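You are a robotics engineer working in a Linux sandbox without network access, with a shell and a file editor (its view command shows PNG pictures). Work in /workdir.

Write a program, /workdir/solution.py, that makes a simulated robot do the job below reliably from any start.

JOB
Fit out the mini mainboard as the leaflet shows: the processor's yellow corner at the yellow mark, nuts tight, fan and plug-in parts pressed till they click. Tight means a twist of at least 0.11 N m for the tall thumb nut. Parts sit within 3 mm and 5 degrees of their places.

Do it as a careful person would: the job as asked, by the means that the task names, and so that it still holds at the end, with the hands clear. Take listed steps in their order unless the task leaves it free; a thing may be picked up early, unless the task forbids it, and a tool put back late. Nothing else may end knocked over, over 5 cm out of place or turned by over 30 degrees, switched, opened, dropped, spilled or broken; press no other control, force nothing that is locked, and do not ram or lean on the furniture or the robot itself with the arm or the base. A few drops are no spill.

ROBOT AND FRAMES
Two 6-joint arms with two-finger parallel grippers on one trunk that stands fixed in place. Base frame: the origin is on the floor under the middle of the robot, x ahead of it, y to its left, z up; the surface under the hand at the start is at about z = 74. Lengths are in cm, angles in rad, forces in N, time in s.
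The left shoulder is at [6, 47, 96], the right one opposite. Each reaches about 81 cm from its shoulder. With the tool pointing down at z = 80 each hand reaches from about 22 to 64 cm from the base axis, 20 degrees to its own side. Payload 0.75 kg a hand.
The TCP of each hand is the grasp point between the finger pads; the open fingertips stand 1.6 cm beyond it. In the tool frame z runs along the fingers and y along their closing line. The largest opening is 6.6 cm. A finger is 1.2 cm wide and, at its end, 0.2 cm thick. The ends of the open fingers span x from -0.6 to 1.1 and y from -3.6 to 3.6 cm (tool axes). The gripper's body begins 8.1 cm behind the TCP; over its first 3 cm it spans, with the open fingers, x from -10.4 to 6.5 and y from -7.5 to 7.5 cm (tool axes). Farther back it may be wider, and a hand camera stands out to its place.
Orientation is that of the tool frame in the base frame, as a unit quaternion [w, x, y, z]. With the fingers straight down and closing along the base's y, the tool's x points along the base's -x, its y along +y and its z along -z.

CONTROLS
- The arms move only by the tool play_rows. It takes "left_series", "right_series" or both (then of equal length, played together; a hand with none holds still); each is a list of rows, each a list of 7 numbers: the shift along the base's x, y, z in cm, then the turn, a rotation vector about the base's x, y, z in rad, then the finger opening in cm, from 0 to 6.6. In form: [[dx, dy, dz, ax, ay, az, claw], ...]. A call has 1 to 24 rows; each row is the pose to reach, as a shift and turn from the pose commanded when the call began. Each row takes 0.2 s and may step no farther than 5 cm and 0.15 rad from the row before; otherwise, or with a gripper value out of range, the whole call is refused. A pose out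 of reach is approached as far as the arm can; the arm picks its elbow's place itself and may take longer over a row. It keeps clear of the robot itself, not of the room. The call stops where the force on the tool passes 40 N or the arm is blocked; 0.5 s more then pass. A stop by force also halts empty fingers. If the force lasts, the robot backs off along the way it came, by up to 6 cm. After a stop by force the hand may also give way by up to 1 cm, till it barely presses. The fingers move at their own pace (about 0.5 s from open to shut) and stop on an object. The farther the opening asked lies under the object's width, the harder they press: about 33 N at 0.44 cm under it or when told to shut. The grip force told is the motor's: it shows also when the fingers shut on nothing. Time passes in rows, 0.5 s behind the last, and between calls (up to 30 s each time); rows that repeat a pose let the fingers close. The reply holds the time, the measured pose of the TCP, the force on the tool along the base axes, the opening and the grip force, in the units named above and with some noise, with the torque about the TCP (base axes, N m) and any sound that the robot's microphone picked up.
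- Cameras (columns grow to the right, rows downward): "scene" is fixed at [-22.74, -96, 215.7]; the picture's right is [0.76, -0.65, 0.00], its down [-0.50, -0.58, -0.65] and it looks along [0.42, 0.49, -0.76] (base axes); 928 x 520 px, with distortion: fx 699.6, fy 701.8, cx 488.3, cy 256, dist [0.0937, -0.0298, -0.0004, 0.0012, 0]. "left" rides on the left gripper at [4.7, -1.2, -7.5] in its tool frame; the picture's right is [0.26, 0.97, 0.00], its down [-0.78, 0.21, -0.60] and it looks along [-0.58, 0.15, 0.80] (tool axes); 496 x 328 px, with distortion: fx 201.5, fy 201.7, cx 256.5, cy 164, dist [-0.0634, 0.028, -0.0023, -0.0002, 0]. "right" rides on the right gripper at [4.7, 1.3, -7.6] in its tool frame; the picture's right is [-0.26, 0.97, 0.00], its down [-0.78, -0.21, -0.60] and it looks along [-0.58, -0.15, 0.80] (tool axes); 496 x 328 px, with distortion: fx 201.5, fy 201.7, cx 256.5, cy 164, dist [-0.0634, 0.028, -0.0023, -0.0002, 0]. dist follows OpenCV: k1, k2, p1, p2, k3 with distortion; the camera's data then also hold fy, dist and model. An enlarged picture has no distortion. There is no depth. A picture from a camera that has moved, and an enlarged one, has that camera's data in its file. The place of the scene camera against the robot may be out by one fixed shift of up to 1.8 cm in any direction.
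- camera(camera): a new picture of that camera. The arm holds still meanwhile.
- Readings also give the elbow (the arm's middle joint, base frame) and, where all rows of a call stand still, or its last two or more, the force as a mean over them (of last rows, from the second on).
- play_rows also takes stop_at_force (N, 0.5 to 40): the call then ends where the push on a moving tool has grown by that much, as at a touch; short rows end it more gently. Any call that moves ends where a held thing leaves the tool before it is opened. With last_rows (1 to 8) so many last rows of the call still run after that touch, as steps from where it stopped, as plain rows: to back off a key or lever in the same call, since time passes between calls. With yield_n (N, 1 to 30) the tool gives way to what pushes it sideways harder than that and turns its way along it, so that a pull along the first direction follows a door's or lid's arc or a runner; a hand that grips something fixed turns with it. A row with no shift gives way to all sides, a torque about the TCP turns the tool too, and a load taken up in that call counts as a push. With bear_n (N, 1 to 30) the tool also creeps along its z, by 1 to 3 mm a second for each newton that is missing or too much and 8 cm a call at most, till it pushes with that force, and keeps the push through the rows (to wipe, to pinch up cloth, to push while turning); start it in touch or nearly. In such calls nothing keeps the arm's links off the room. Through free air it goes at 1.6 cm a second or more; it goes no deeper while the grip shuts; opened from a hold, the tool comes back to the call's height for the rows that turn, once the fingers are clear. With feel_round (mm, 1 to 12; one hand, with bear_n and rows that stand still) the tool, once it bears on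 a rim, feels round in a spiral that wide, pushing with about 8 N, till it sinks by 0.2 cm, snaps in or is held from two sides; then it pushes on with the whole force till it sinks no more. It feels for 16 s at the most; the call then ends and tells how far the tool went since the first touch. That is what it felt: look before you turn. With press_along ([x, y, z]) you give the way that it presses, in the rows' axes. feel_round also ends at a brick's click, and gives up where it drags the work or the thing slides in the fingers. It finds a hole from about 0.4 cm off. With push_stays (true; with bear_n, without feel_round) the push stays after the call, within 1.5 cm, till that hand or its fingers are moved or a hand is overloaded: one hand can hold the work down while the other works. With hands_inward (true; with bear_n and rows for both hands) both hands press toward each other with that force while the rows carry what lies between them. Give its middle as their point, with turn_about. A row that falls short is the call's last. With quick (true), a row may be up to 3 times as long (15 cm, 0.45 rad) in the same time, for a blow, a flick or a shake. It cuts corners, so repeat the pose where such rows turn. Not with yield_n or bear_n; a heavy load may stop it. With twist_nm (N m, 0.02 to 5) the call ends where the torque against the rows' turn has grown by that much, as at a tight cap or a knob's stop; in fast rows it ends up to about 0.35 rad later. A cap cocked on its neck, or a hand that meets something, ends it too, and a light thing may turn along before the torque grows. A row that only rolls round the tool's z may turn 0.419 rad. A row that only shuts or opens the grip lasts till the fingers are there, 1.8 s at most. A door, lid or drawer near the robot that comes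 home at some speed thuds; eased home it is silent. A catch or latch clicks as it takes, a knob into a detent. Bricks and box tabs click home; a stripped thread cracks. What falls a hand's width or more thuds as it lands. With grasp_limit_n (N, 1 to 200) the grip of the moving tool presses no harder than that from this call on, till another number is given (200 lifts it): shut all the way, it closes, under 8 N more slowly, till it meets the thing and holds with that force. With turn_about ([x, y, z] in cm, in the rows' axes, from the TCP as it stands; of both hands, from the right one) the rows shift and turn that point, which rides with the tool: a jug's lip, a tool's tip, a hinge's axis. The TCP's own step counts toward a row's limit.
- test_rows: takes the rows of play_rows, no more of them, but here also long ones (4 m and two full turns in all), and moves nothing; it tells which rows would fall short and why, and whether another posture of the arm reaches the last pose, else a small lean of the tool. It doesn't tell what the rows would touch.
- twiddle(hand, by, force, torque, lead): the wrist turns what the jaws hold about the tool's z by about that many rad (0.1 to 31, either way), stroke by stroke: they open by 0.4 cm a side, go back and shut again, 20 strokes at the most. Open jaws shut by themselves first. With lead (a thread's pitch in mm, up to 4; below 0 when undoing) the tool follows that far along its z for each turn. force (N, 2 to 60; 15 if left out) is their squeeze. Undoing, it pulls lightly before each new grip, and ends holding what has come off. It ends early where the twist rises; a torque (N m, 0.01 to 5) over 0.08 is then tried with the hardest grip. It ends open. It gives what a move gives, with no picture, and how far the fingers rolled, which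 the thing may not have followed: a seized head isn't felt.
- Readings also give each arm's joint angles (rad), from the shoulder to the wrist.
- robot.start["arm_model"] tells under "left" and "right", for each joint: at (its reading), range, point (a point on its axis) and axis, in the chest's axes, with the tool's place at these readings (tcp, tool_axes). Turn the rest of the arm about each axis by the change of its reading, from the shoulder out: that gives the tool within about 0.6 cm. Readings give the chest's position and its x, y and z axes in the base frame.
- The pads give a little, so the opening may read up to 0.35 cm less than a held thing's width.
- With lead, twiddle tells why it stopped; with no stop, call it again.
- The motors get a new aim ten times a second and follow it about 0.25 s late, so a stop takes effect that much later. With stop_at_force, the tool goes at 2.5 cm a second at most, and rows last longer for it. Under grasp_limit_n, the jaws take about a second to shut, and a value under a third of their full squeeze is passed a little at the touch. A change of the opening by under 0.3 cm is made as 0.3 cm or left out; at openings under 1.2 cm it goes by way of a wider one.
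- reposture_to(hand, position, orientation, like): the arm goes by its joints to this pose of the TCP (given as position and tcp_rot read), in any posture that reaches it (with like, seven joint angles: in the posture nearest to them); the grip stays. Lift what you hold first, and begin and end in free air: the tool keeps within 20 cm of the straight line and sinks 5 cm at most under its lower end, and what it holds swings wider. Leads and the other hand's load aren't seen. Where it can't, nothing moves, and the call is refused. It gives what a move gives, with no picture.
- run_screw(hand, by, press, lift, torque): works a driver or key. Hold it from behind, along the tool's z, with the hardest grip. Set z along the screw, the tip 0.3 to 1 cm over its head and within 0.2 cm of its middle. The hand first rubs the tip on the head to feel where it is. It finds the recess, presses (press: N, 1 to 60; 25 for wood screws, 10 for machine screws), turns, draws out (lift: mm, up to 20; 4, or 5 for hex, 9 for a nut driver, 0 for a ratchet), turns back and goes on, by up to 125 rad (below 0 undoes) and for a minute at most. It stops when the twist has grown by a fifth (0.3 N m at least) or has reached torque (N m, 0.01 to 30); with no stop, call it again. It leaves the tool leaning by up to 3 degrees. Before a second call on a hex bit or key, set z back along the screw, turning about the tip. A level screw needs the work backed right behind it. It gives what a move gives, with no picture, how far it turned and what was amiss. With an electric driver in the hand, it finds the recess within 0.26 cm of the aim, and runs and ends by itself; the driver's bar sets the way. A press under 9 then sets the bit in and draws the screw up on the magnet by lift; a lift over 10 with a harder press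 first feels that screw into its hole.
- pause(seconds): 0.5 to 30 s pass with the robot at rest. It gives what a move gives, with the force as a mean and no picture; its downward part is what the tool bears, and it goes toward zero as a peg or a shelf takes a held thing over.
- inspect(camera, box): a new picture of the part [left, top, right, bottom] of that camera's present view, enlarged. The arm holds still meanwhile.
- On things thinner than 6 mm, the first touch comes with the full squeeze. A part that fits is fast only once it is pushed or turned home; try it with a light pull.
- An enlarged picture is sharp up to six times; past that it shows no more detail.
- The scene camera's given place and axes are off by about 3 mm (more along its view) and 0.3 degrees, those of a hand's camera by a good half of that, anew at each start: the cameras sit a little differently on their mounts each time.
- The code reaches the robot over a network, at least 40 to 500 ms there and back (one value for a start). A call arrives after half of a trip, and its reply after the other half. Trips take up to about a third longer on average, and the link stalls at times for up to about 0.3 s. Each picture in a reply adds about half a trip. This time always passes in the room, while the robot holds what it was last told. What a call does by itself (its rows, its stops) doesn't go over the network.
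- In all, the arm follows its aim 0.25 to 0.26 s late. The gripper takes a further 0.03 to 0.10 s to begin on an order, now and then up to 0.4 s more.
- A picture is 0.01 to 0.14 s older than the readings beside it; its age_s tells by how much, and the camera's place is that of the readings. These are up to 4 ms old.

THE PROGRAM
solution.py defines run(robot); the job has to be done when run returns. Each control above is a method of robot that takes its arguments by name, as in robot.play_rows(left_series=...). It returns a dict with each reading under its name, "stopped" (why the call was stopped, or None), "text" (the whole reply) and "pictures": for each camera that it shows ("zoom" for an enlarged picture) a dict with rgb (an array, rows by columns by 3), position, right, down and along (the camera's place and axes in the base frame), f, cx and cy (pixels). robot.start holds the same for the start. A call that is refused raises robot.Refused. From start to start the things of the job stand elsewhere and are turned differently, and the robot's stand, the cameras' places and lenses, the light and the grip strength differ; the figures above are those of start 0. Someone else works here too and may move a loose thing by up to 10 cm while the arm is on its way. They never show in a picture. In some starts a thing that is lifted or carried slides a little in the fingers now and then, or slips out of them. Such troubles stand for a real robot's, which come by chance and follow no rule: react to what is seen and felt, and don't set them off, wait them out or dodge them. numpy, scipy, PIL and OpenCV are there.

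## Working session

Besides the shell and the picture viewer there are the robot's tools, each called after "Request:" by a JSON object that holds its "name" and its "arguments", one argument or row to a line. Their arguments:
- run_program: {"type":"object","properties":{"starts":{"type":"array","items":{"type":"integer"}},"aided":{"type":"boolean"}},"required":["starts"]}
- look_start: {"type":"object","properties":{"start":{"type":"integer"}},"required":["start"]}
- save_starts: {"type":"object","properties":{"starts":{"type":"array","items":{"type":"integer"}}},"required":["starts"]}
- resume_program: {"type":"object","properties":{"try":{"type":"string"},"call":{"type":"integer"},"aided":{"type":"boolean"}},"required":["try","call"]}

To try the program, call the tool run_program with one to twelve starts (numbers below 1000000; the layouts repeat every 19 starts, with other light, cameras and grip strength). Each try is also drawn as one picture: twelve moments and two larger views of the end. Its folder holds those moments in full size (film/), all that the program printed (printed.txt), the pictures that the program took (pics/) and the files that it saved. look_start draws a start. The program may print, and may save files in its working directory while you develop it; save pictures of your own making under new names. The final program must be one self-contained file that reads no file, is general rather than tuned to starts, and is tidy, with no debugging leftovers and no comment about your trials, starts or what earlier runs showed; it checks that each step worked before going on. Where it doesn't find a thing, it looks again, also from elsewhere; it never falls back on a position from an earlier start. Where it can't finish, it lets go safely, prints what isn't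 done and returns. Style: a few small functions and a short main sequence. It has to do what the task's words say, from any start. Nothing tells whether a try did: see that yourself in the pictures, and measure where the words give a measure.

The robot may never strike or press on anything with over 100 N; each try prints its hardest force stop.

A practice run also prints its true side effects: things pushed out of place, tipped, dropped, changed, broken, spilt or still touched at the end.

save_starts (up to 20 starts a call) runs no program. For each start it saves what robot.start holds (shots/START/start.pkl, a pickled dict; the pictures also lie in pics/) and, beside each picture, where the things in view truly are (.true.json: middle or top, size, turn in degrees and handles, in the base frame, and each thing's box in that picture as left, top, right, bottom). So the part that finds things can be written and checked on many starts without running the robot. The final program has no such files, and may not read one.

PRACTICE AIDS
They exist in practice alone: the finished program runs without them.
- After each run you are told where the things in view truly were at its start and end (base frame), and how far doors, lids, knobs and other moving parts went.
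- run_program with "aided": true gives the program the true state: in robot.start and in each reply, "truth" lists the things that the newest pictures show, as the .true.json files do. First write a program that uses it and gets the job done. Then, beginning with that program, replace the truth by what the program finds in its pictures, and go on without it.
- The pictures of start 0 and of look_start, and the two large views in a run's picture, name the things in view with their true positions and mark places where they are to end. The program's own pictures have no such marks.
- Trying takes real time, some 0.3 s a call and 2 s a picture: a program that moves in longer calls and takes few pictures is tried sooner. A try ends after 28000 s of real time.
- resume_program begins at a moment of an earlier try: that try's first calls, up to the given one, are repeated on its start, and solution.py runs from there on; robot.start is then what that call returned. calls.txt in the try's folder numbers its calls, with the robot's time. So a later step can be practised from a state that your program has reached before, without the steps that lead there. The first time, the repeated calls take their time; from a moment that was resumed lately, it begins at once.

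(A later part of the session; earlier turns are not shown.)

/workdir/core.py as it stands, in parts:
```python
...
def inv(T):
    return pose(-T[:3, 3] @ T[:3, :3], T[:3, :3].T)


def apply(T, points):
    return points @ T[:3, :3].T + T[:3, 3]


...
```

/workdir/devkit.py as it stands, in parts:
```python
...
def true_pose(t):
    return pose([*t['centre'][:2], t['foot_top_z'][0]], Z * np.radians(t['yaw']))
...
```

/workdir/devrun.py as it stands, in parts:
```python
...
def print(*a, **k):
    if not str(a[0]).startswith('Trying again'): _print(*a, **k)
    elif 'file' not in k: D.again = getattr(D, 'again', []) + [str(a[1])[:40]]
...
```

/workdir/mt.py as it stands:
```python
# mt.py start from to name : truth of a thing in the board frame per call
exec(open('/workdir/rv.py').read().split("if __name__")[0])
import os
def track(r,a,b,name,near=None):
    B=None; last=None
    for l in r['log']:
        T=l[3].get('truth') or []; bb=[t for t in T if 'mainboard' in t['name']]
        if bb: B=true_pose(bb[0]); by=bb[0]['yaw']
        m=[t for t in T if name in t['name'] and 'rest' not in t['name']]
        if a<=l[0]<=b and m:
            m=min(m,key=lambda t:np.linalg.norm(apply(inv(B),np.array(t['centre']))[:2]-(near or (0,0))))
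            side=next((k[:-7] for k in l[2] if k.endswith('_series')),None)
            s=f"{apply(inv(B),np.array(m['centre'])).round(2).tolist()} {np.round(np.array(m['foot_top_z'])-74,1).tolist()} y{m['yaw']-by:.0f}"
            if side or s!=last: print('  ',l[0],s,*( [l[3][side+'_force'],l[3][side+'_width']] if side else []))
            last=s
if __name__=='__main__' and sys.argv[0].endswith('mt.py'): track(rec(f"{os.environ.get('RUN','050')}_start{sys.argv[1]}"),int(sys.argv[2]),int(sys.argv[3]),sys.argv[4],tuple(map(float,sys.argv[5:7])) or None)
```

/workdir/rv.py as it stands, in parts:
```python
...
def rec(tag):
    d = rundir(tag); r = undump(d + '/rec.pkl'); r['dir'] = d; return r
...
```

Request:
{"name": "run_program", "arguments": {
  "starts": [76,78,79,80,81,82,83,84,85,86,87,89],
  "aided": true
}}

```text
start 76: the program ran to its end; ended at 3012 s after 2125 calls; force stops 0; side effects: none; picture: runs/055_start76/film.png
truly, at the start (base frame, cm): green mainboard middle [45.4, -2.4, 76.0], turned -87.0 degrees; processor middle [36.8, 12.5, 75.7], turned -75.0 degrees; low cooler middle [48.9, 21.4, 75.5], turned 1.0 degrees; orange spacer middle [52.4, 13.2, 74.6], turned 4.0 degrees; orange spacer middle [44.5, 14.1, 74.6], turned 160.0 degrees; orange spacer middle [50.1, 31.2, 74.6], turned -96.0 degrees; orange spacer middle [52.1, 34.7, 74.6], turned -126.0 degrees; tall thumb nut middle [58.9, -12.7, 75.0], turned -123.0 degrees; tall thumb nut middle [50.6, -18.8, 75.0], turned -22.0 degrees; tall thumb nut middle [54.3, -30.2, 75.3], turned -173.0 degrees; tall thumb nut middle [70.2, -39.2, 75.0], turned 154.0 degrees; red memory module middle [40.1, -20.3, 76.2], turned -93.0 degrees; red memory module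 middle [39.9, -24.5, 76.2], turned -93.0 degrees; small fan middle [36.5, 24.2, 74.6], turned -43.0 degrees; blue drive middle [39.4, -35.0, 74.6], turned -149.0 degrees; gold heat sink middle [50.4, -35.0, 74.8], turned -109.0 degrees
truly, at the end (base frame, cm): green mainboard middle [45.4, -2.5, 76.0], turned -87.0 degrees; processor middle [46.5, -0.2, 75.8], turned -88.0 degrees; low cooler middle [46.4, -0.2, 77.7], turned -87.0 degrees; orange spacer middle [42.5, 3.4, 76.0], turned 7.0 degrees; orange spacer middle [50.4, -3.8, 76.0], turned -124.0 degrees; orange spacer middle [42.9, -4.2, 76.0], turned -108.0 degrees; orange spacer middle [50.0, 3.7, 76.0], turned -153.0 degrees; tall thumb nut middle [42.9, -4.1, 78.4], turned 125.0 degrees; tall thumb nut middle [50.0, 3.7, 78.4], turned -178.0 degrees; tall thumb nut middle [50.4, -3.8, 78.4], turned -154.0 degrees; tall thumb nut middle [42.6, 3.4, 78.4], turned -177.0 degrees; red memory module middle [39.9, -22.2, 75.1], turned 86.0 degrees; red memory module middle [46.7, -7.5, 76.4], turned 91.0 degrees; small fan middle [46.4, -0.2, 79.5], turned 92.0 degrees; blue drive middle [39.0, 0.8, 76.1], turned -87.0 degrees; gold heat sink middle [39.3, -5.3, 76.6], turned -59.0 degrees
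The board is fitted out.
setbacks ["the nut isn't where it was seen", "the memory doesn't sit on its seat", "the memory didn't go in", "the memory didn't go in", "the memory didn't go in", 'no way was found to take the memory', 'the memory has moved', 'no way was found to take the memory', 'no way was found to take the memory'] gave up ['memory', 'memory'] calls 2125 min 85

start 78: the program ran to its end; ended at 3261 s after 1704 calls; force stops 0; side effects: none; picture: runs/055_start78/film.png
truly, at the start (base frame, cm): green mainboard middle [52.6, 6.1, 76.0], turned -93.0 degrees; processor middle [43.0, 26.4, 75.7], turned -65.0 degrees; low cooler middle [53.2, 22.3, 75.5], turned -86.0 degrees; orange spacer middle [44.6, 32.4, 74.6], turned 67.0 degrees; orange spacer middle [66.5, 36.1, 74.6], turned 152.0 degrees; orange spacer middle [42.8, 41.9, 74.6], turned 2.0 degrees; orange spacer middle [40.1, 5.7, 74.6], turned -154.0 degrees; tall thumb nut middle [59.2, -7.9, 75.3], turned 165.0 degrees; tall thumb nut middle [61.2, -12.1, 76.4], turned -90.0 degrees; tall thumb nut middle [55.4, -16.9, 75.0], turned 53.0 degrees; tall thumb nut middle [57.0, -32.7, 75.0], turned 44.0 degrees; red memory module middle [47.7, -6.9, 76.2], turned -90.0 degrees; red memory module middle [47.7, -11.1, 76.2], turned -90.0 degrees; small fan middle [51.9, 34.0, 74.6], turned 107.0 degrees; blue drive middle [46.3, -23.6, 74.6], turned -2.0 degrees; gold heat sink middle [43.8, 19.8, 74.8], turned 152.0 degrees
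truly, at the end (base frame, cm): green mainboard middle [50.9, 7.6, 76.0], turned -91.0 degrees; processor middle [52.0, 9.8, 75.8], turned -91.0 degrees; low cooler middle [52.0, 9.9, 77.7], turned -91.0 degrees; orange spacer middle [48.2, 6.1, 76.0], turned 34.0 degrees; orange spacer middle [55.8, 6.1, 76.0], turned 136.0 degrees; orange spacer middle [48.4, 13.6, 76.0], turned -14.0 degrees; orange spacer middle [55.8, 13.5, 76.0], turned 162.0 degrees; tall thumb nut middle [48.3, 6.1, 78.4], turned -126.0 degrees; tall thumb nut middle [55.9, 13.5, 78.4], turned -142.0 degrees; tall thumb nut middle [48.4, 13.6, 78.4], turned 129.0 degrees; tall thumb nut middle [55.8, 6.0, 78.4], turned -168.0 degrees; red memory module middle [47.9, -8.4, 75.1], turned 89.0 degrees; red memory module middle [51.6, 2.4, 77.1], turned -91.0 degrees; small fan middle [52.0, 9.9, 79.5], turned 90.0 degrees; blue drive middle [44.7, 11.3, 76.1], turned 89.0 degrees; gold heat sink middle [44.6, 5.1, 76.4], turned -90.0 degrees
The board is fitted out.
setbacks ["the radio wasn't gripped as planned", "the memory didn't go in", 'no way was found to take the memory', 'no way was found to take the memory', 'no way was found to take the memory', 'no way was found to take the memory'] gave up ['memory'] calls 1704 min 79

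start 79: the program ran to its end; ended at 2058 s after 1375 calls; force stops 0; side effects: none; picture: runs/055_start79/film.png
truly, at the start (base frame, cm): green mainboard middle [37.5, -0.7, 76.0], turned -84.0 degrees; processor middle [31.1, 18.0, 75.7], turned -71.0 degrees; low cooler middle [41.1, 16.9, 75.5], turned -9.0 degrees; orange spacer middle [24.1, 10.8, 74.6], turned -150.0 degrees; orange spacer middle [31.9, 24.6, 74.6], turned -136.0 degrees; orange spacer middle [29.9, 28.7, 74.6], turned -167.0 degrees; tall thumb nut middle [43.4, -16.9, 75.0], turned -93.0 degrees; tall thumb nut middle [46.2, -22.1, 76.4], turned -90.0 degrees; tall thumb nut middle [52.0, -28.8, 75.0], turned 164.0 degrees; tall thumb nut middle [57.8, -34.0, 75.0], turned 10.0 degrees; red memory module middle [32.8, -16.2, 76.2], turned -86.0 degrees; red memory module middle [33.0, -20.3, 76.2], turned -86.0 degrees; small fan middle [41.8, 27.0, 74.6], turned -61.0 degrees; blue drive middle [28.2, -37.5, 74.6], turned -7.0 degrees; gold heat sink middle [53.8, -38.9, 74.8], turned -92.0 degrees; purple radio module middle [36.5, -37.0, 74.7], turned -103.0 degrees
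truly, at the end (base frame, cm): green mainboard middle [36.8, -1.9, 76.0], turned -93.0 degrees; processor middle [38.1, 0.3, 75.8], turned -93.0 degrees; low cooler middle [38.1, 0.4, 77.7], turned -93.0 degrees; orange spacer middle [34.1, -3.2, 76.0], turned 148.0 degrees; orange spacer middle [34.5, 4.2, 76.0], turned -50.0 degrees; orange spacer middle [41.7, -3.7, 76.0], turned -154.0 degrees; orange spacer middle [42.1, 3.9, 76.0], turned -171.0 degrees; tall thumb nut middle [42.1, 3.8, 78.4], turned 41.0 degrees; tall thumb nut middle [41.6, -3.7, 78.4], turned 136.0 degrees; tall thumb nut middle [34.6, 4.2, 78.4], turned -5.0 degrees; tall thumb nut middle [34.2, -3.3, 78.4], turned 37.0 degrees; red memory module middle [37.2, -9.0, 77.1], turned -93.0 degrees; red memory module middle [37.3, -7.1, 77.1], turned -93.0 degrees; small fan middle [38.1, 0.4, 79.5], turned 87.0 degrees; blue drive middle [30.8, 2.1, 76.1], turned 87.0 degrees; gold heat sink middle [30.5, -4.1, 76.4], turned -93.0 degrees
The board is fitted out.
setbacks ['the right arm was stopped: stopped in ro', "the board isn't where it was"] gave up [] calls 1375 min 53

start 80: the program ran to its end; ended at 2446 s after 1479 calls; force stops 0; side effects: none; picture: runs/055_start80/film.png
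truly, at the start (base frame, cm): green mainboard middle [40.8, 2.9, 76.0], turned -92.0 degrees; processor middle [30.9, 19.0, 75.7], turned -93.0 degrees; low cooler middle [46.3, 20.5, 75.5], turned -86.0 degrees; orange spacer middle [36.5, 41.0, 74.6], turned -29.0 degrees; orange spacer middle [60.6, 30.0, 74.6], turned 125.0 degrees; orange spacer middle [38.3, 16.4, 74.6], turned -101.0 degrees; tall thumb nut middle [46.2, -10.0, 75.0], turned -21.0 degrees; tall thumb nut middle [49.3, -15.5, 75.3], turned 130.0 degrees; tall thumb nut middle [68.8, -22.3, 75.0], turned -33.0 degrees; tall thumb nut middle [50.5, -32.6, 75.0], turned 174.0 degrees; red memory module middle [35.7, -9.8, 76.2], turned -92.0 degrees; red memory module middle [35.6, -14.0, 76.2], turned -92.0 degrees; small fan middle [37.3, 34.9, 74.6], turned -148.0 degrees; blue drive middle [33.8, -25.6, 74.6], turned -75.0 degrees; gold heat sink middle [28.1, -21.5, 74.8], turned -44.0 degrees; purple radio module middle [59.0, -33.1, 74.7], turned 135.0 degrees
truly, at the end (base frame, cm): green mainboard middle [41.2, 2.8, 76.0], turned -90.0 degrees; processor middle [42.4, 5.0, 75.8], turned -90.0 degrees; low cooler middle [42.3, 5.1, 77.7], turned -90.0 degrees; orange spacer middle [46.2, 8.8, 76.0], turned -75.0 degrees; orange spacer middle [38.6, 1.3, 76.0], turned 125.0 degrees; orange spacer middle [46.1, 1.2, 76.0], turned -101.0 degrees; tall thumb nut middle [38.6, 1.3, 78.4], turned -18.0 degrees; tall thumb nut middle [46.1, 1.2, 78.4], turned 170.0 degrees; tall thumb nut middle [38.7, 8.8, 78.4], turned -137.0 degrees; tall thumb nut middle [46.2, 8.7, 78.4], turned 162.0 degrees; red memory module middle [42.0, -4.5, 77.2], turned -90.0 degrees; red memory module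 middle [42.0, -2.0, 77.1], turned -90.0 degrees; small fan middle [42.3, 5.1, 79.5], turned -1.0 degrees; blue drive middle [35.0, 6.4, 76.1], turned -90.0 degrees; gold heat sink middle [35.0, 0.2, 76.4], turned 90.0 degrees; purple radio module middle [42.4, 10.0, 76.2], turned -90.0 degrees
The board is fitted out.
setbacks ["the radio wasn't gripped as planned", "the nut isn't where it was seen", 'the left arm was stopped: stopped in row'] gave up [] calls 1479 min 59

start 81: the program ran to its end; ended at 3242 s after 1934 calls; force stops 0; side effects: pc memory0 is still touched; picture: runs/055_start81/film.png
truly, at the start (base frame, cm): green mainboard middle [48.6, -1.4, 76.0], turned -90.0 degrees; processor middle [35.6, 12.4, 75.7], turned -78.0 degrees; low cooler middle [51.6, 15.7, 75.5], turned -86.0 degrees; orange spacer middle [43.4, 18.7, 74.6], turned -144.0 degrees; orange spacer middle [47.7, 29.0, 74.6], turned -48.0 degrees; orange spacer middle [36.9, 23.3, 74.6], turned 134.0 degrees; orange spacer middle [56.8, 32.1, 74.6], turned 65.0 degrees; tall thumb nut middle [56.2, -17.3, 76.4], turned -90.0 degrees; tall thumb nut middle [52.2, -21.2, 75.0], turned 25.0 degrees; tall thumb nut middle [51.6, -26.6, 74.9], turned 146.0 degrees; tall thumb nut middle [52.5, -32.1, 75.0], turned 122.0 degrees; red memory module middle [41.6, -19.4, 76.2], turned -79.0 degrees; red memory module middle [42.4, -23.6, 76.2], turned -79.0 degrees; small fan middle [48.2, 35.8, 74.6], turned 42.0 degrees; blue drive middle [38.9, -39.3, 74.6], turned -115.0 degrees; gold heat sink middle [65.3, -30.6, 74.8], turned 19.0 degrees
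truly, at the end (base frame, cm): green mainboard middle [45.7, -2.1, 76.0], turned -91.0 degrees; processor middle [46.9, 0.0, 75.8], turned -91.0 degrees; low cooler middle [46.9, 0.0, 77.7], turned -91.0 degrees; orange spacer middle [50.7, 3.7, 76.0], turned -149.0 degrees; orange spacer middle [43.1, -3.6, 76.0], turned -48.0 degrees; orange spacer middle [43.3, 3.9, 76.0], turned 133.0 degrees; orange spacer middle [50.6, -3.8, 76.0], turned 30.0 degrees; tall thumb nut middle [50.6, -3.8, 78.4], turned 150.0 degrees; tall thumb nut middle [50.8, 3.7, 78.4], turned 81.0 degrees; tall thumb nut middle [43.1, -3.6, 78.4], turned 139.0 degrees; tall thumb nut middle [43.3, 3.9, 78.4], turned 179.0 degrees; red memory module middle [46.4, -7.1, 78.4], turned 89.0 degrees; red memory module middle [46.6, -7.7, 76.4], turned -91.0 degrees; small fan middle [46.9, 0.0, 79.5], turned 179.0 degrees; blue drive middle [39.6, 1.6, 76.1], turned 89.0 degrees; gold heat sink middle [39.5, -4.6, 76.5], turned 90.0 degrees
ne 1864, in _call_hook
    if _time.time() - D.t0 > MINUTES * 60: raise TimeoutError('dev budget')
                                           ^^^^^^^^^^^^^^^^^^^^^^^^^^^^^^^^
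TimeoutError: dev budget

setbacks ["the nut didn't go in", "the memory doesn't sit on its seat", "the memory isn't where it was seen", "the memory didn't go in"] gave up [] calls 1934 min 85

start 82: the program ran to its end; ended at 2215 s after 1311 calls; force stops 0; side effects: none; picture: runs/055_start82/film.png
truly, at the start (base frame, cm): green mainboard middle [42.4, 6.0, 76.0], turned -94.0 degrees; processor middle [30.6, 26.1, 75.7], turned -111.0 degrees; low cooler middle [43.1, 27.9, 75.5], turned -80.0 degrees; orange spacer middle [31.9, 33.0, 74.6], turned -101.0 degrees; orange spacer middle [51.4, 45.7, 74.6], turned 52.0 degrees; orange spacer middle [29.3, 16.6, 74.6], turned 94.0 degrees; orange spacer middle [33.6, 36.7, 74.6], turned 11.0 degrees; tall thumb nut middle [47.5, -7.8, 75.0], turned -124.0 degrees; tall thumb nut middle [46.1, -14.7, 75.0], turned 95.0 degrees; tall thumb nut middle [45.4, -23.0, 75.0], turned 167.0 degrees; tall thumb nut middle [40.1, -34.5, 75.0], turned -163.0 degrees; red memory module middle [37.7, -6.9, 76.2], turned -90.0 degrees; red memory module middle [37.7, -11.1, 76.2], turned -90.0 degrees; small fan middle [32.4, 42.1, 74.6], turned 11.0 degrees; blue drive middle [35.5, -24.7, 74.6], turned -107.0 degrees; gold heat sink middle [30.6, -17.4, 74.8], turned 171.0 degrees
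truly, at the end (base frame, cm): green mainboard middle [42.5, 5.9, 76.0], turned -95.0 degrees; processor middle [43.8, 8.0, 75.8], turned -95.0 degrees; low cooler middle [43.8, 8.1, 77.7], turned -95.0 degrees; orange spacer middle [40.4, 12.0, 76.0], turned -106.0 degrees; orange spacer middle [47.9, 11.5, 76.0], turned 3.0 degrees; orange spacer middle [47.3, 4.0, 76.0], turned 90.0 degrees; orange spacer middle [39.8, 4.6, 76.0], turned 7.0 degrees; tall thumb nut middle [39.8, 4.5, 78.4], turned 161.0 degrees; tall thumb nut middle [47.3, 3.9, 78.4], turned -177.0 degrees; tall thumb nut middle [40.4, 12.0, 78.4], turned -137.0 degrees; tall thumb nut middle [47.9, 11.4, 78.4], turned -167.0 degrees; red memory module middle [42.7, -1.5, 77.2], turned 85.0 degrees; red memory module middle [42.9, 0.8, 77.2], turned 85.0 degrees; small fan middle [43.8, 8.1, 79.5], turned -94.0 degrees; blue drive middle [36.6, 10.0, 76.1], turned 85.0 degrees; gold heat sink middle [36.1, 3.8, 76.4], turned 85.0 degrees
The board is fitted out.
setbacks ["the nut didn't go in"] gave up [] calls 1311 min 55

start 83: the program ran to its end; ended at 2204 s after 1162 calls; force stops 0; side effects: none; picture: runs/055_start83/film.png
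truly, at the start (base frame, cm): green mainboard middle [34.7, 5.3, 76.0], turned 0.0 degrees; processor middle [33.5, 20.9, 75.7], turned -104.0 degrees; low cooler middle [44.1, 21.6, 75.5], turned -74.0 degrees; orange spacer middle [50.9, 11.7, 74.6], turned 175.0 degrees; orange spacer middle [28.1, 33.0, 74.6], turned 13.0 degrees; orange spacer middle [48.4, 40.4, 74.6], turned 50.0 degrees; orange spacer middle [36.5, 32.9, 74.6], turned 144.0 degrees; tall thumb nut middle [51.4, -1.6, 75.0], turned -172.0 degrees; tall thumb nut middle [47.4, -6.5, 75.0], turned -80.0 degrees; tall thumb nut middle [62.9, -19.3, 75.0], turned -134.0 degrees; tall thumb nut middle [68.7, -19.3, 75.0], turned 82.0 degrees; red memory module middle [36.0, -9.4, 76.2], turned -85.0 degrees; red memory module middle [36.4, -13.6, 76.2], turned -85.0 degrees; small fan middle [49.9, 48.1, 74.6], turned -72.0 degrees; blue drive middle [65.1, -29.6, 74.6], turned -37.0 degrees; gold heat sink middle [52.2, -29.8, 74.8], turned 160.0 degrees
truly, at the end (base frame, cm): green mainboard middle [34.5, 5.4, 76.0], turned -1.0 degrees; processor middle [32.3, 6.6, 75.8], turned -1.0 degrees; low cooler middle [32.3, 6.6, 77.7], turned 179.0 degrees; orange spacer middle [28.6, 10.4, 76.0], turned 174.0 degrees; orange spacer middle [36.0, 2.8, 76.0], turned -2.0 degrees; orange spacer middle [28.5, 3.0, 76.0], turned 35.0 degrees; orange spacer middle [36.0, 10.3, 76.0], turned 159.0 degrees; tall thumb nut middle [28.5, 2.9, 78.4], turned -101.0 degrees; tall thumb nut middle [36.0, 2.8, 78.4], turned -64.0 degrees; tall thumb nut middle [36.1, 10.3, 78.4], turned -145.0 degrees; tall thumb nut middle [68.7, -19.3, 75.0], turned 82.0 degrees; red memory module middle [41.4, 6.1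, 77.1], turned -1.0 degrees; red memory module middle [39.4, 6.1, 77.2], turned 180.0 degrees; small fan middle [32.3, 6.6, 79.5], turned 179.0 degrees; blue drive middle [30.8, -0.8, 76.1], turned -1.0 degrees; gold heat sink middle [37.0, -0.8, 76.4], turned 179.0 degrees
The board is fitted out.
setbacks ['no way was found to take the nut', 'no way was found to take the nut', 'no way was found to take the nut', 'no way was found to take the nut'] gave up ['nut'] calls 1162 min 51

start 84: the program ran to its end; ended at 2357 s after 1707 calls; force stops 0; side effects: none; picture: runs/055_start84/film.png
truly, at the start (base frame, cm): green mainboard middle [46.0, 1.0, 76.0], turned -90.0 degrees; processor middle [36.3, 15.3, 75.7], turned -81.0 degrees; low cooler middle [39.1, 39.2, 75.5], turned 22.0 degrees; orange spacer middle [33.4, 1.2, 74.6], turned -109.0 degrees; orange spacer middle [52.7, 15.9, 74.6], turned 119.0 degrees; orange spacer middle [49.3, 16.3, 74.6], turned -116.0 degrees; orange spacer middle [64.3, 32.6, 74.6], turned -122.0 degrees; tall thumb nut middle [52.5, -16.3, 75.0], turned -114.0 degrees; tall thumb nut middle [54.9, -26.8, 75.8], turned -20.0 degrees; tall thumb nut middle [41.4, -23.5, 75.0], turned 141.0 degrees; tall thumb nut middle [63.1, -36.1, 75.0], turned -178.0 degrees; red memory module middle [42.7, -11.9, 76.2], turned -90.0 degrees; red memory module middle [42.7, -16.1, 76.2], turned -90.0 degrees; small fan middle [39.6, 24.8, 74.6], turned 80.0 degrees; blue drive middle [69.6, -25.2, 74.6], turned -123.0 degrees; gold heat sink middle [36.2, -20.8, 74.8], turned 23.0 degrees
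truly, at the end (base frame, cm): green mainboard middle [46.0, 1.4, 76.0], turned -86.0 degrees; processor middle [47.0, 3.7, 75.8], turned -86.0 degrees; low cooler middle [47.0, 3.7, 77.7], turned 94.0 degrees; orange spacer middle [43.0, 7.2, 76.0], turned -89.0 degrees; orange spacer middle [51.1, 0.2, 76.0], turned 124.0 degrees; orange spacer middle [50.5, 7.6, 76.0], turned -153.0 degrees; orange spacer middle [43.5, -0.3, 76.0], turned -178.0 degrees; tall thumb nut middle [51.0, 0.2, 78.4], turned -118.0 degrees; tall thumb nut middle [43.5, -0.3, 78.4], turned -48.0 degrees; tall thumb nut middle [50.5, 7.7, 78.4], turned -170.0 degrees; tall thumb nut middle [43.0, 7.2, 78.4], turned 169.0 degrees; red memory module middle [47.3, -6.0, 77.1], turned -86.0 degrees; red memory module middle [47.1, -3.4, 77.1], turned -86.0 degrees; small fan middle [47.0, 3.7, 79.5], turned 4.0 degrees; blue drive middle [39.5, 4.6, 76.1], turned -86.0 degrees; gold heat sink middle [40.0, -1.6, 76.4], turned 94.0 degrees
The board is fitted out.
setbacks ['the left arm was stopped: stopped in row'] gave up [] calls 1707 min 62

start 85: the program ran to its end; ended at 2179 s after 1483 calls; force stops 0; side effects: none; picture: runs/055_start85/film.png
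truly, at the start (base frame, cm): green mainboard middle [47.7, 3.3, 76.0], turned -91.0 degrees; processor middle [36.3, 17.0, 75.7], turned -91.0 degrees; low cooler middle [47.4, 21.5, 75.5], turned -93.0 degrees; orange spacer middle [33.7, 27.1, 74.6], turned -10.0 degrees; orange spacer middle [43.8, 30.2, 74.6], turned 173.0 degrees; orange spacer middle [37.5, 41.2, 74.6], turned 44.0 degrees; orange spacer middle [57.4, 16.0, 74.6], turned -144.0 degrees; tall thumb nut middle [50.1, -11.0, 75.0], turned -54.0 degrees; tall thumb nut middle [56.6, -19.7, 76.4], turned -93.0 degrees; tall thumb nut middle [53.5, -23.8, 75.2], turned 152.0 degrees; tall thumb nut middle [64.5, -28.8, 75.0], turned 133.0 degrees; red memory module middle [39.3, -15.1, 76.2], turned -92.0 degrees; red memory module middle [39.2, -19.3, 76.2], turned -92.0 degrees; small fan middle [53.7, 32.8, 74.6], turned -49.0 degrees; blue drive middle [43.3, -30.1, 74.6], turned -107.0 degrees; gold heat sink middle [34.1, 3.1, 74.8], turned 43.0 degrees
truly, at the end (base frame, cm): green mainboard middle [46.6, 4.8, 76.0], turned -88.0 degrees; processor middle [47.7, 7.0, 75.8], turned -88.0 degrees; low cooler middle [47.7, 7.1, 77.7], turned -88.0 degrees; orange spacer middle [51.4, 10.9, 76.0], turned -37.0 degrees; orange spacer middle [51.5, 3.4, 76.0], turned 130.0 degrees; orange spacer middle [43.8, 10.7, 76.0], turned 16.0 degrees; orange spacer middle [44.0, 3.1, 76.0], turned -144.0 degrees; tall thumb nut middle [43.9, 10.6, 78.4], turned 35.0 degrees; tall thumb nut middle [51.4, 10.8, 78.4], turned -126.0 degrees; tall thumb nut middle [51.6, 3.3, 78.4], turned 162.0 degrees; tall thumb nut middle [44.1, 3.1, 78.4], turned 172.0 degrees; red memory module middle [47.5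, -0.4, 77.1], turned -88.0 degrees; red memory module middle [47.6, -2.8, 77.1], turned -88.0 degrees; small fan middle [47.7, 7.1, 79.5], turned -88.0 degrees; blue drive middle [40.3, 8.2, 76.1], turned 92.0 degrees; gold heat sink middle [40.5, 2.0, 76.4], turned 92.0 degrees
The board is fitted out.
setbacks ['no spacer was found'] gave up [] calls 1483 min 58

start 86: the program ran to its end; ended at 2001 s after 1474 calls; force stops 0; side effects: none; picture: runs/055_start86/film.png
truly, at the start (base frame, cm): green mainboard middle [35.3, -11.1, 76.0], turned -94.0 degrees; processor middle [28.3, 3.4, 75.7], turned -86.0 degrees; low cooler middle [39.0, 7.1, 75.5], turned -88.0 degrees; orange spacer middle [35.7, 25.6, 74.6], turned 31.0 degrees; orange spacer middle [22.5, -12.3, 74.6], turned -71.0 degrees; orange spacer middle [47.7, -0.9, 74.6], turned -2.0 degrees; orange spacer middle [39.0, 19.3, 74.6], turned 49.0 degrees; tall thumb nut middle [44.9, -23.2, 74.9], turned 101.0 degrees; tall thumb nut middle [43.2, -30.4, 75.2], turned -150.0 degrees; tall thumb nut middle [47.2, -38.4, 75.8], turned 178.0 degrees; tall thumb nut middle [43.8, -46.1, 75.0], turned -27.0 degrees; red memory module middle [33.6, -27.0, 76.2], turned -91.0 degrees; red memory module middle [33.5, -31.2, 76.2], turned -91.0 degrees; small fan middle [27.2, 23.5, 74.6], turned 82.0 degrees; blue drive middle [26.0, -45.5, 74.6], turned 11.0 degrees; gold heat sink middle [37.9, -49.8, 74.8], turned 39.0 degrees
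truly, at the end (base frame, cm): green mainboard middle [35.1, -10.9, 76.0], turned -94.0 degrees; processor middle [36.5, -8.8, 75.8], turned -94.0 degrees; low cooler middle [36.4, -8.7, 77.7], turned -94.0 degrees; orange spacer middle [32.9, -4.8, 76.0], turned -3.0 degrees; orange spacer middle [39.9, -12.8, 76.0], turned 100.0 degrees; orange spacer middle [32.5, -12.4, 76.0], turned 1.0 degrees; tall thumb nut middle [39.9, -12.8, 78.4], turned -91.0 degrees; tall thumb nut middle [37.6, -12.8, 76.8], turned 75.0 degrees; tall thumb nut middle [40.4, -5.3, 78.4], turned -87.0 degrees; tall thumb nut middle [33.0, -4.8, 78.4], turned 111.0 degrees; red memory module middle [35.4, -18.1, 77.2], turned -94.0 degrees; red memory module middle [35.6, -15.7, 77.1], turned -94.0 degrees; small fan middle [36.4, -8.7, 79.5], turned 176.0 degrees; blue drive middle [29.3, -23.4, 74.6], turned 15.0 degrees; gold heat sink middle [28.7, -13.1, 76.4], turned 86.0 degrees; purple radio module middle [36.8, -3.8, 76.2], turned -94.0 degrees
The board is fitted out.
setbacks ['the right arm was stopped: stopped in ro', 'no drive was found', 'no drive was found', 'no drive was found', "the nut doesn't sit on its seat", "the nut isn't where it was seen", 'no way was found to take the nut', 'no way was found to take the nut', 'no way was found to take the nut', 'no way was found to take the nut'] gave up ['drive', 'nut'] calls 1474 min 55

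start 87: the program ran to its end; ended at 1863 s after 1544 calls; force stops 0; side effects: pc spacer3 on the floor; picture: runs/055_start87/film.png
truly, at the start (base frame, cm): green mainboard middle [43.3, -4.1, 76.0], turned -88.0 degrees; processor middle [30.3, 13.4, 75.7], turned -78.0 degrees; low cooler middle [45.7, 16.1, 75.5], turned -108.0 degrees; orange spacer middle [27.4, 1.3, 74.6], turned -24.0 degrees; orange spacer middle [37.7, 15.6, 74.6], turned 75.0 degrees; orange spacer middle [48.7, 31.3, 74.6], turned -68.0 degrees; orange spacer middle [57.7, 23.4, 74.6], turned 157.0 degrees; tall thumb nut middle [51.2, -17.3, 76.4], turned -90.0 degrees; tall thumb nut middle [50.3, -23.2, 75.8], turned 83.0 degrees; tall thumb nut middle [56.0, -31.5, 75.0], turned -29.0 degrees; tall thumb nut middle [45.8, -33.0, 75.0], turned -158.0 degrees; red memory module middle [38.0, -18.8, 76.2], turned -101.0 degrees; red memory module middle [37.2, -22.9, 76.2], turned -101.0 degrees; small fan middle [34.3, 36.8, 74.6], turned -151.0 degrees; blue drive middle [39.3, -35.0, 74.6], turned -112.0 degrees; gold heat sink middle [63.3, -29.2, 74.8], turned 141.0 degrees
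truly, at the end (base frame, cm): green mainboard middle [43.2, -4.2, 76.0], turned -87.0 degrees; processor middle [44.3, -2.0, 75.8], turned -87.0 degrees; low cooler middle [45.7, 16.1, 75.5], turned -108.0 degrees; orange spacer middle [48.2, -5.5, 76.0], turned -97.0 degrees; orange spacer middle [40.7, -5.8, 76.0], turned 72.0 degrees; orange spacer middle [47.8, 2.0, 76.0], turned -91.0 degrees; orange spacer middle [17.2, 35.7, 0.6], turned 50.0 degrees; tall thumb nut middle [51.2, -17.3, 76.4], turned -90.0 degrees; tall thumb nut middle [50.3, -23.2, 75.8], turned 83.0 degrees; tall thumb nut middle [56.0, -31.5, 75.0], turned -29.0 degrees; tall thumb nut middle [45.8, -33.0, 75.0], turned -158.0 degrees; red memory module middle [44.4, -8.7, 76.8], turned -89.0 degrees; red memory module middle [44.3, -11.7, 77.1], turned -87.0 degrees; small fan middle [34.3, 36.8, 74.6], turned -151.0 degrees; blue drive middle [36.8, -0.9, 76.1], turned -87.0 degrees; gold heat sink middle [63.6, -29.4, 75.3], turned -40.0 degrees
The board is fitted out.
setbacks ["the heat sink wasn't gripped as planned", "the heat sink isn't where it was seen", "the heat sink isn't where it was seen", "the heat sink isn't where it was seen", "the spacer wasn't gripped as planned", "the spacer didn't go in", "the spacer didn't go in", 'the left arm was stopped: stopped in row', 'no spacer was found', "the memory doesn't sit on its seat", "the memory isn't where it was seen", "the memory didn't go in", "the memory didn't go in"] gave up ['heat sink', 'spacer', 'memory'] calls 1544 min 52

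start 89: the program ran to its end; ended at 2178 s after 1479 calls; force stops 0; side effects: none; picture: runs/055_start89/film.png
truly, at the start (base frame, cm): green mainboard middle [40.8, 6.1, 76.0], turned -91.0 degrees; processor middle [32.4, 28.4, 75.7], turned -95.0 degrees; low cooler middle [42.2, 23.9, 75.5], turned -74.0 degrees; orange spacer middle [32.3, 22.4, 74.6], turned 101.0 degrees; orange spacer middle [32.9, 39.0, 74.6], turned 90.0 degrees; orange spacer middle [27.9, 22.6, 74.6], turned -128.0 degrees; orange spacer middle [56.3, 35.9, 74.6], turned -1.0 degrees; tall thumb nut middle [51.2, -7.3, 76.4], turned -90.0 degrees; tall thumb nut middle [46.5, -7.7, 75.0], turned 83.0 degrees; tall thumb nut middle [66.1, -14.4, 75.0], turned -161.0 degrees; tall thumb nut middle [59.2, -26.8, 75.0], turned -73.0 degrees; red memory module middle [37.0, -9.9, 76.2], turned -99.0 degrees; red memory module middle [36.4, -14.1, 76.2], turned -99.0 degrees; small fan middle [45.4, 37.2, 74.6], turned -129.0 degrees; blue drive middle [32.8, -28.6, 74.6], turned 56.0 degrees; gold heat sink middle [41.5, -36.2, 74.8], turned 45.0 degrees
truly, at the end (base frame, cm): green mainboard middle [40.8, 6.3, 76.0], turned -90.0 degrees; processor middle [42.0, 8.5, 75.8], turned -91.0 degrees; low cooler middle [42.0, 8.5, 77.7], turned -90.0 degrees; orange spacer middle [45.7, 4.8, 76.0], turned 101.0 degrees; orange spacer middle [38.3, 12.3, 76.0], turned 91.0 degrees; orange spacer middle [45.8, 12.2, 76.0], turned -83.0 degrees; orange spacer middle [38.2, 4.8, 76.0], turned 119.0 degrees; tall thumb nut middle [45.8, 12.2, 78.4], turned -166.0 degrees; tall thumb nut middle [38.3, 12.3, 78.4], turned -106.0 degrees; tall thumb nut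 middle [38.3, 4.8, 78.4], turned -138.0 degrees; tall thumb nut middle [45.8, 4.7, 78.4], turned -155.0 degrees; red memory module middle [41.6, -0.9, 77.2], turned 90.0 degrees; red memory module middle [41.6, 1.0, 77.1], turned 90.0 degrees; small fan middle [42.0, 8.5, 79.5], turned 180.0 degrees; blue drive middle [34.6, 9.9, 76.1], turned -90.0 degrees; gold heat sink middle [34.6, 3.7, 76.4], turned 90.0 degrees
The board is fitted out.
setbacks ["the heat sink wasn't gripped as planned"] gave up [] calls 1479 min 57
```

```bash
cd /workdir; cat > mm.py <<'E'
# mm.py start... : memory x/tilt in the board frame over the calls (changes only)
exec(open('/workdir/mt.py').read().split("if __name__=='__main__' and")[0])
for s in sys.argv[1:]:
    r=rec(f"{os.environ.get('RUN','055')}_start{s}"); B=None; out=[]; last=None
    for l in r['log']:
        T=l[3].get('truth') or []; bb=[t for t in T if 'mainboard' in t['name']]
        if bb: B=true_pose(bb[0])
        if B is None: continue
        m=sorted((round(apply(inv(B),np.array(t['centre']))[0],1),t['tilt'],round(t['foot_top_z'][0]-74,1)) for t in T if 'memory module' in t['name'] and 75.2<t['foot_top_z'][0]<75.65 and t['foot_top_z'][1]<78.95)
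        m=[(float(a),b) for a,b,c in m]
        if m and [b for a,b in m]!=last: out.append(f'{l[0]}:{m}'.replace(' ','')); last=[b for a,b in m]
    print(s,' '.join(out[-9:]))
E
python3 mm.py 79 80 82 83 84 85 86 89
```

```text
79 1299:[(5.3,9)] 1300:[(5.3,8)] 1365:[(5.2,8),(7.3,1)] 1367:[(5.2,8),(7.1,6)]
80 1410:[(4.9,5)] 1412:[(4.8,7)] 1469:[(4.8,7),(7.2,2)] 1471:[(4.8,7),(7.3,1)]
82 1242:[(5.0,1)] 1244:[(5.0,0)] 1300:[(5.0,0),(7.4,2)] 1301:[(4.9,0),(7.4,1)]
83 1081:[(5.1,0)] 1082:[(5.1,2)] 1083:[(5.0,4)] 1115:[(5.0,3)] 1152:[(4.9,3),(6.7,21)] 1153:[(4.9,3),(6.8,20)] 1154:[(4.9,3),(6.9,16)]
84 1592:[(4.8,8)] 1593:[(4.9,7)] 1697:[(4.9,7),(7.6,13)] 1698:[(4.9,7),(7.5,7)]
85 1410:[(5.1,5)] 1411:[(5.1,4)] 1412:[(5.2,8)] 1440:[(5.2,7)] 1473:[(5.2,7),(7.6,12)] 1474:[(5.2,7),(7.6,10)] 1475:[(5.2,7),(7.6,13)]
86 1387:[(4.9,8)] 1388:[(4.9,9)] 1389:[(4.8,11)] 1464:[(4.8,11),(7.4,3)] 1465:[(4.8,11),(7.4,2)] 1466:[(4.8,11),(7.2,5)]
89 1379:[(5.1,6)] 1381:[(5.3,12)] 1421:[(5.3,11)] 1424:[(5.3,11),(7.9,1)] 1425:[(5.3,11),(8.0,2)] 1431:[(5.3,11)] 1443:[(5.3,12)] 1468:[(5.3,12),(7.4,4)] 1469:[(5.3,12),(7.4,3)]
```

```bash
cd /workdir; ls; wc src/*
```

```text
__pycache__
build.py
core.py
dev.py
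devkit.py
devrun.py
dv.py
e1.py
e10.py
e11.py
e12.py
e13.py
e14.py
e15.py
e16.py
e17.py
e18.py
e19.py
e2.py
e20.py
e21.py
e22.py
e23.py
e3.py
e30.py
e4.py
e5.py
e6.py
e7.py
e8.py
e9.py
ecal.py
ed.py
ekit.py
kin.py
lg.sh
mb.py
mb2.py
mf.py
mk.py
mk2.py
mk3.py
ml.py
mm.py
mp.py
mt.py
mv.py
p1.py
p2.py
p3.py
p4.py
p5.py
p6.py
p7.py
p8.py
pics
ps.py
q.py
q2.py
q3.py
q4.py
runs
rv.py
sf.py
shots
solution.py
src
src_049
src_050
src_055
src_old
st.py
start0
sv.py
t1.py
t10.py
t11.py
t12.py
t13.py
t2.py
t3.py
t30.py
t31.py
t32.py
t33.py
t34.py
t35.py
t36.py
t37.py
t38.py
t39.py
t4.py
t40.py
t41.py
t5.py
t50.py
t51.py
t52.py
t53.py
t54.py
t55.py
t56.py
t57.py
t58.py
t6.py
t60.py
t61.py
t62.py
t63.py
t64.py
t65.py
t66.py
t67.py
t7.py
t8.py
t9.py
tmp
tools_m.py
vis.py
  136   628  4307 src/1_geometry.py
  203  1440 10677 src/2_vision.py
   92  1006  5999 src/3_shapes.py
  161  1073  8359 src/4_hand.py
  216  1551 11979 src/5_find.py
  118   683  5334 src/6_calibrate.py
   86   551  4210 src/7_world.py
  189  1500 11249 src/8_plan.py
  195  1211  9453 src/9_moves.py
  218  1492 10899 src/9b_seat.py
   86   400  3406 src/9c_main.py
 1700 11535 85872 total
```

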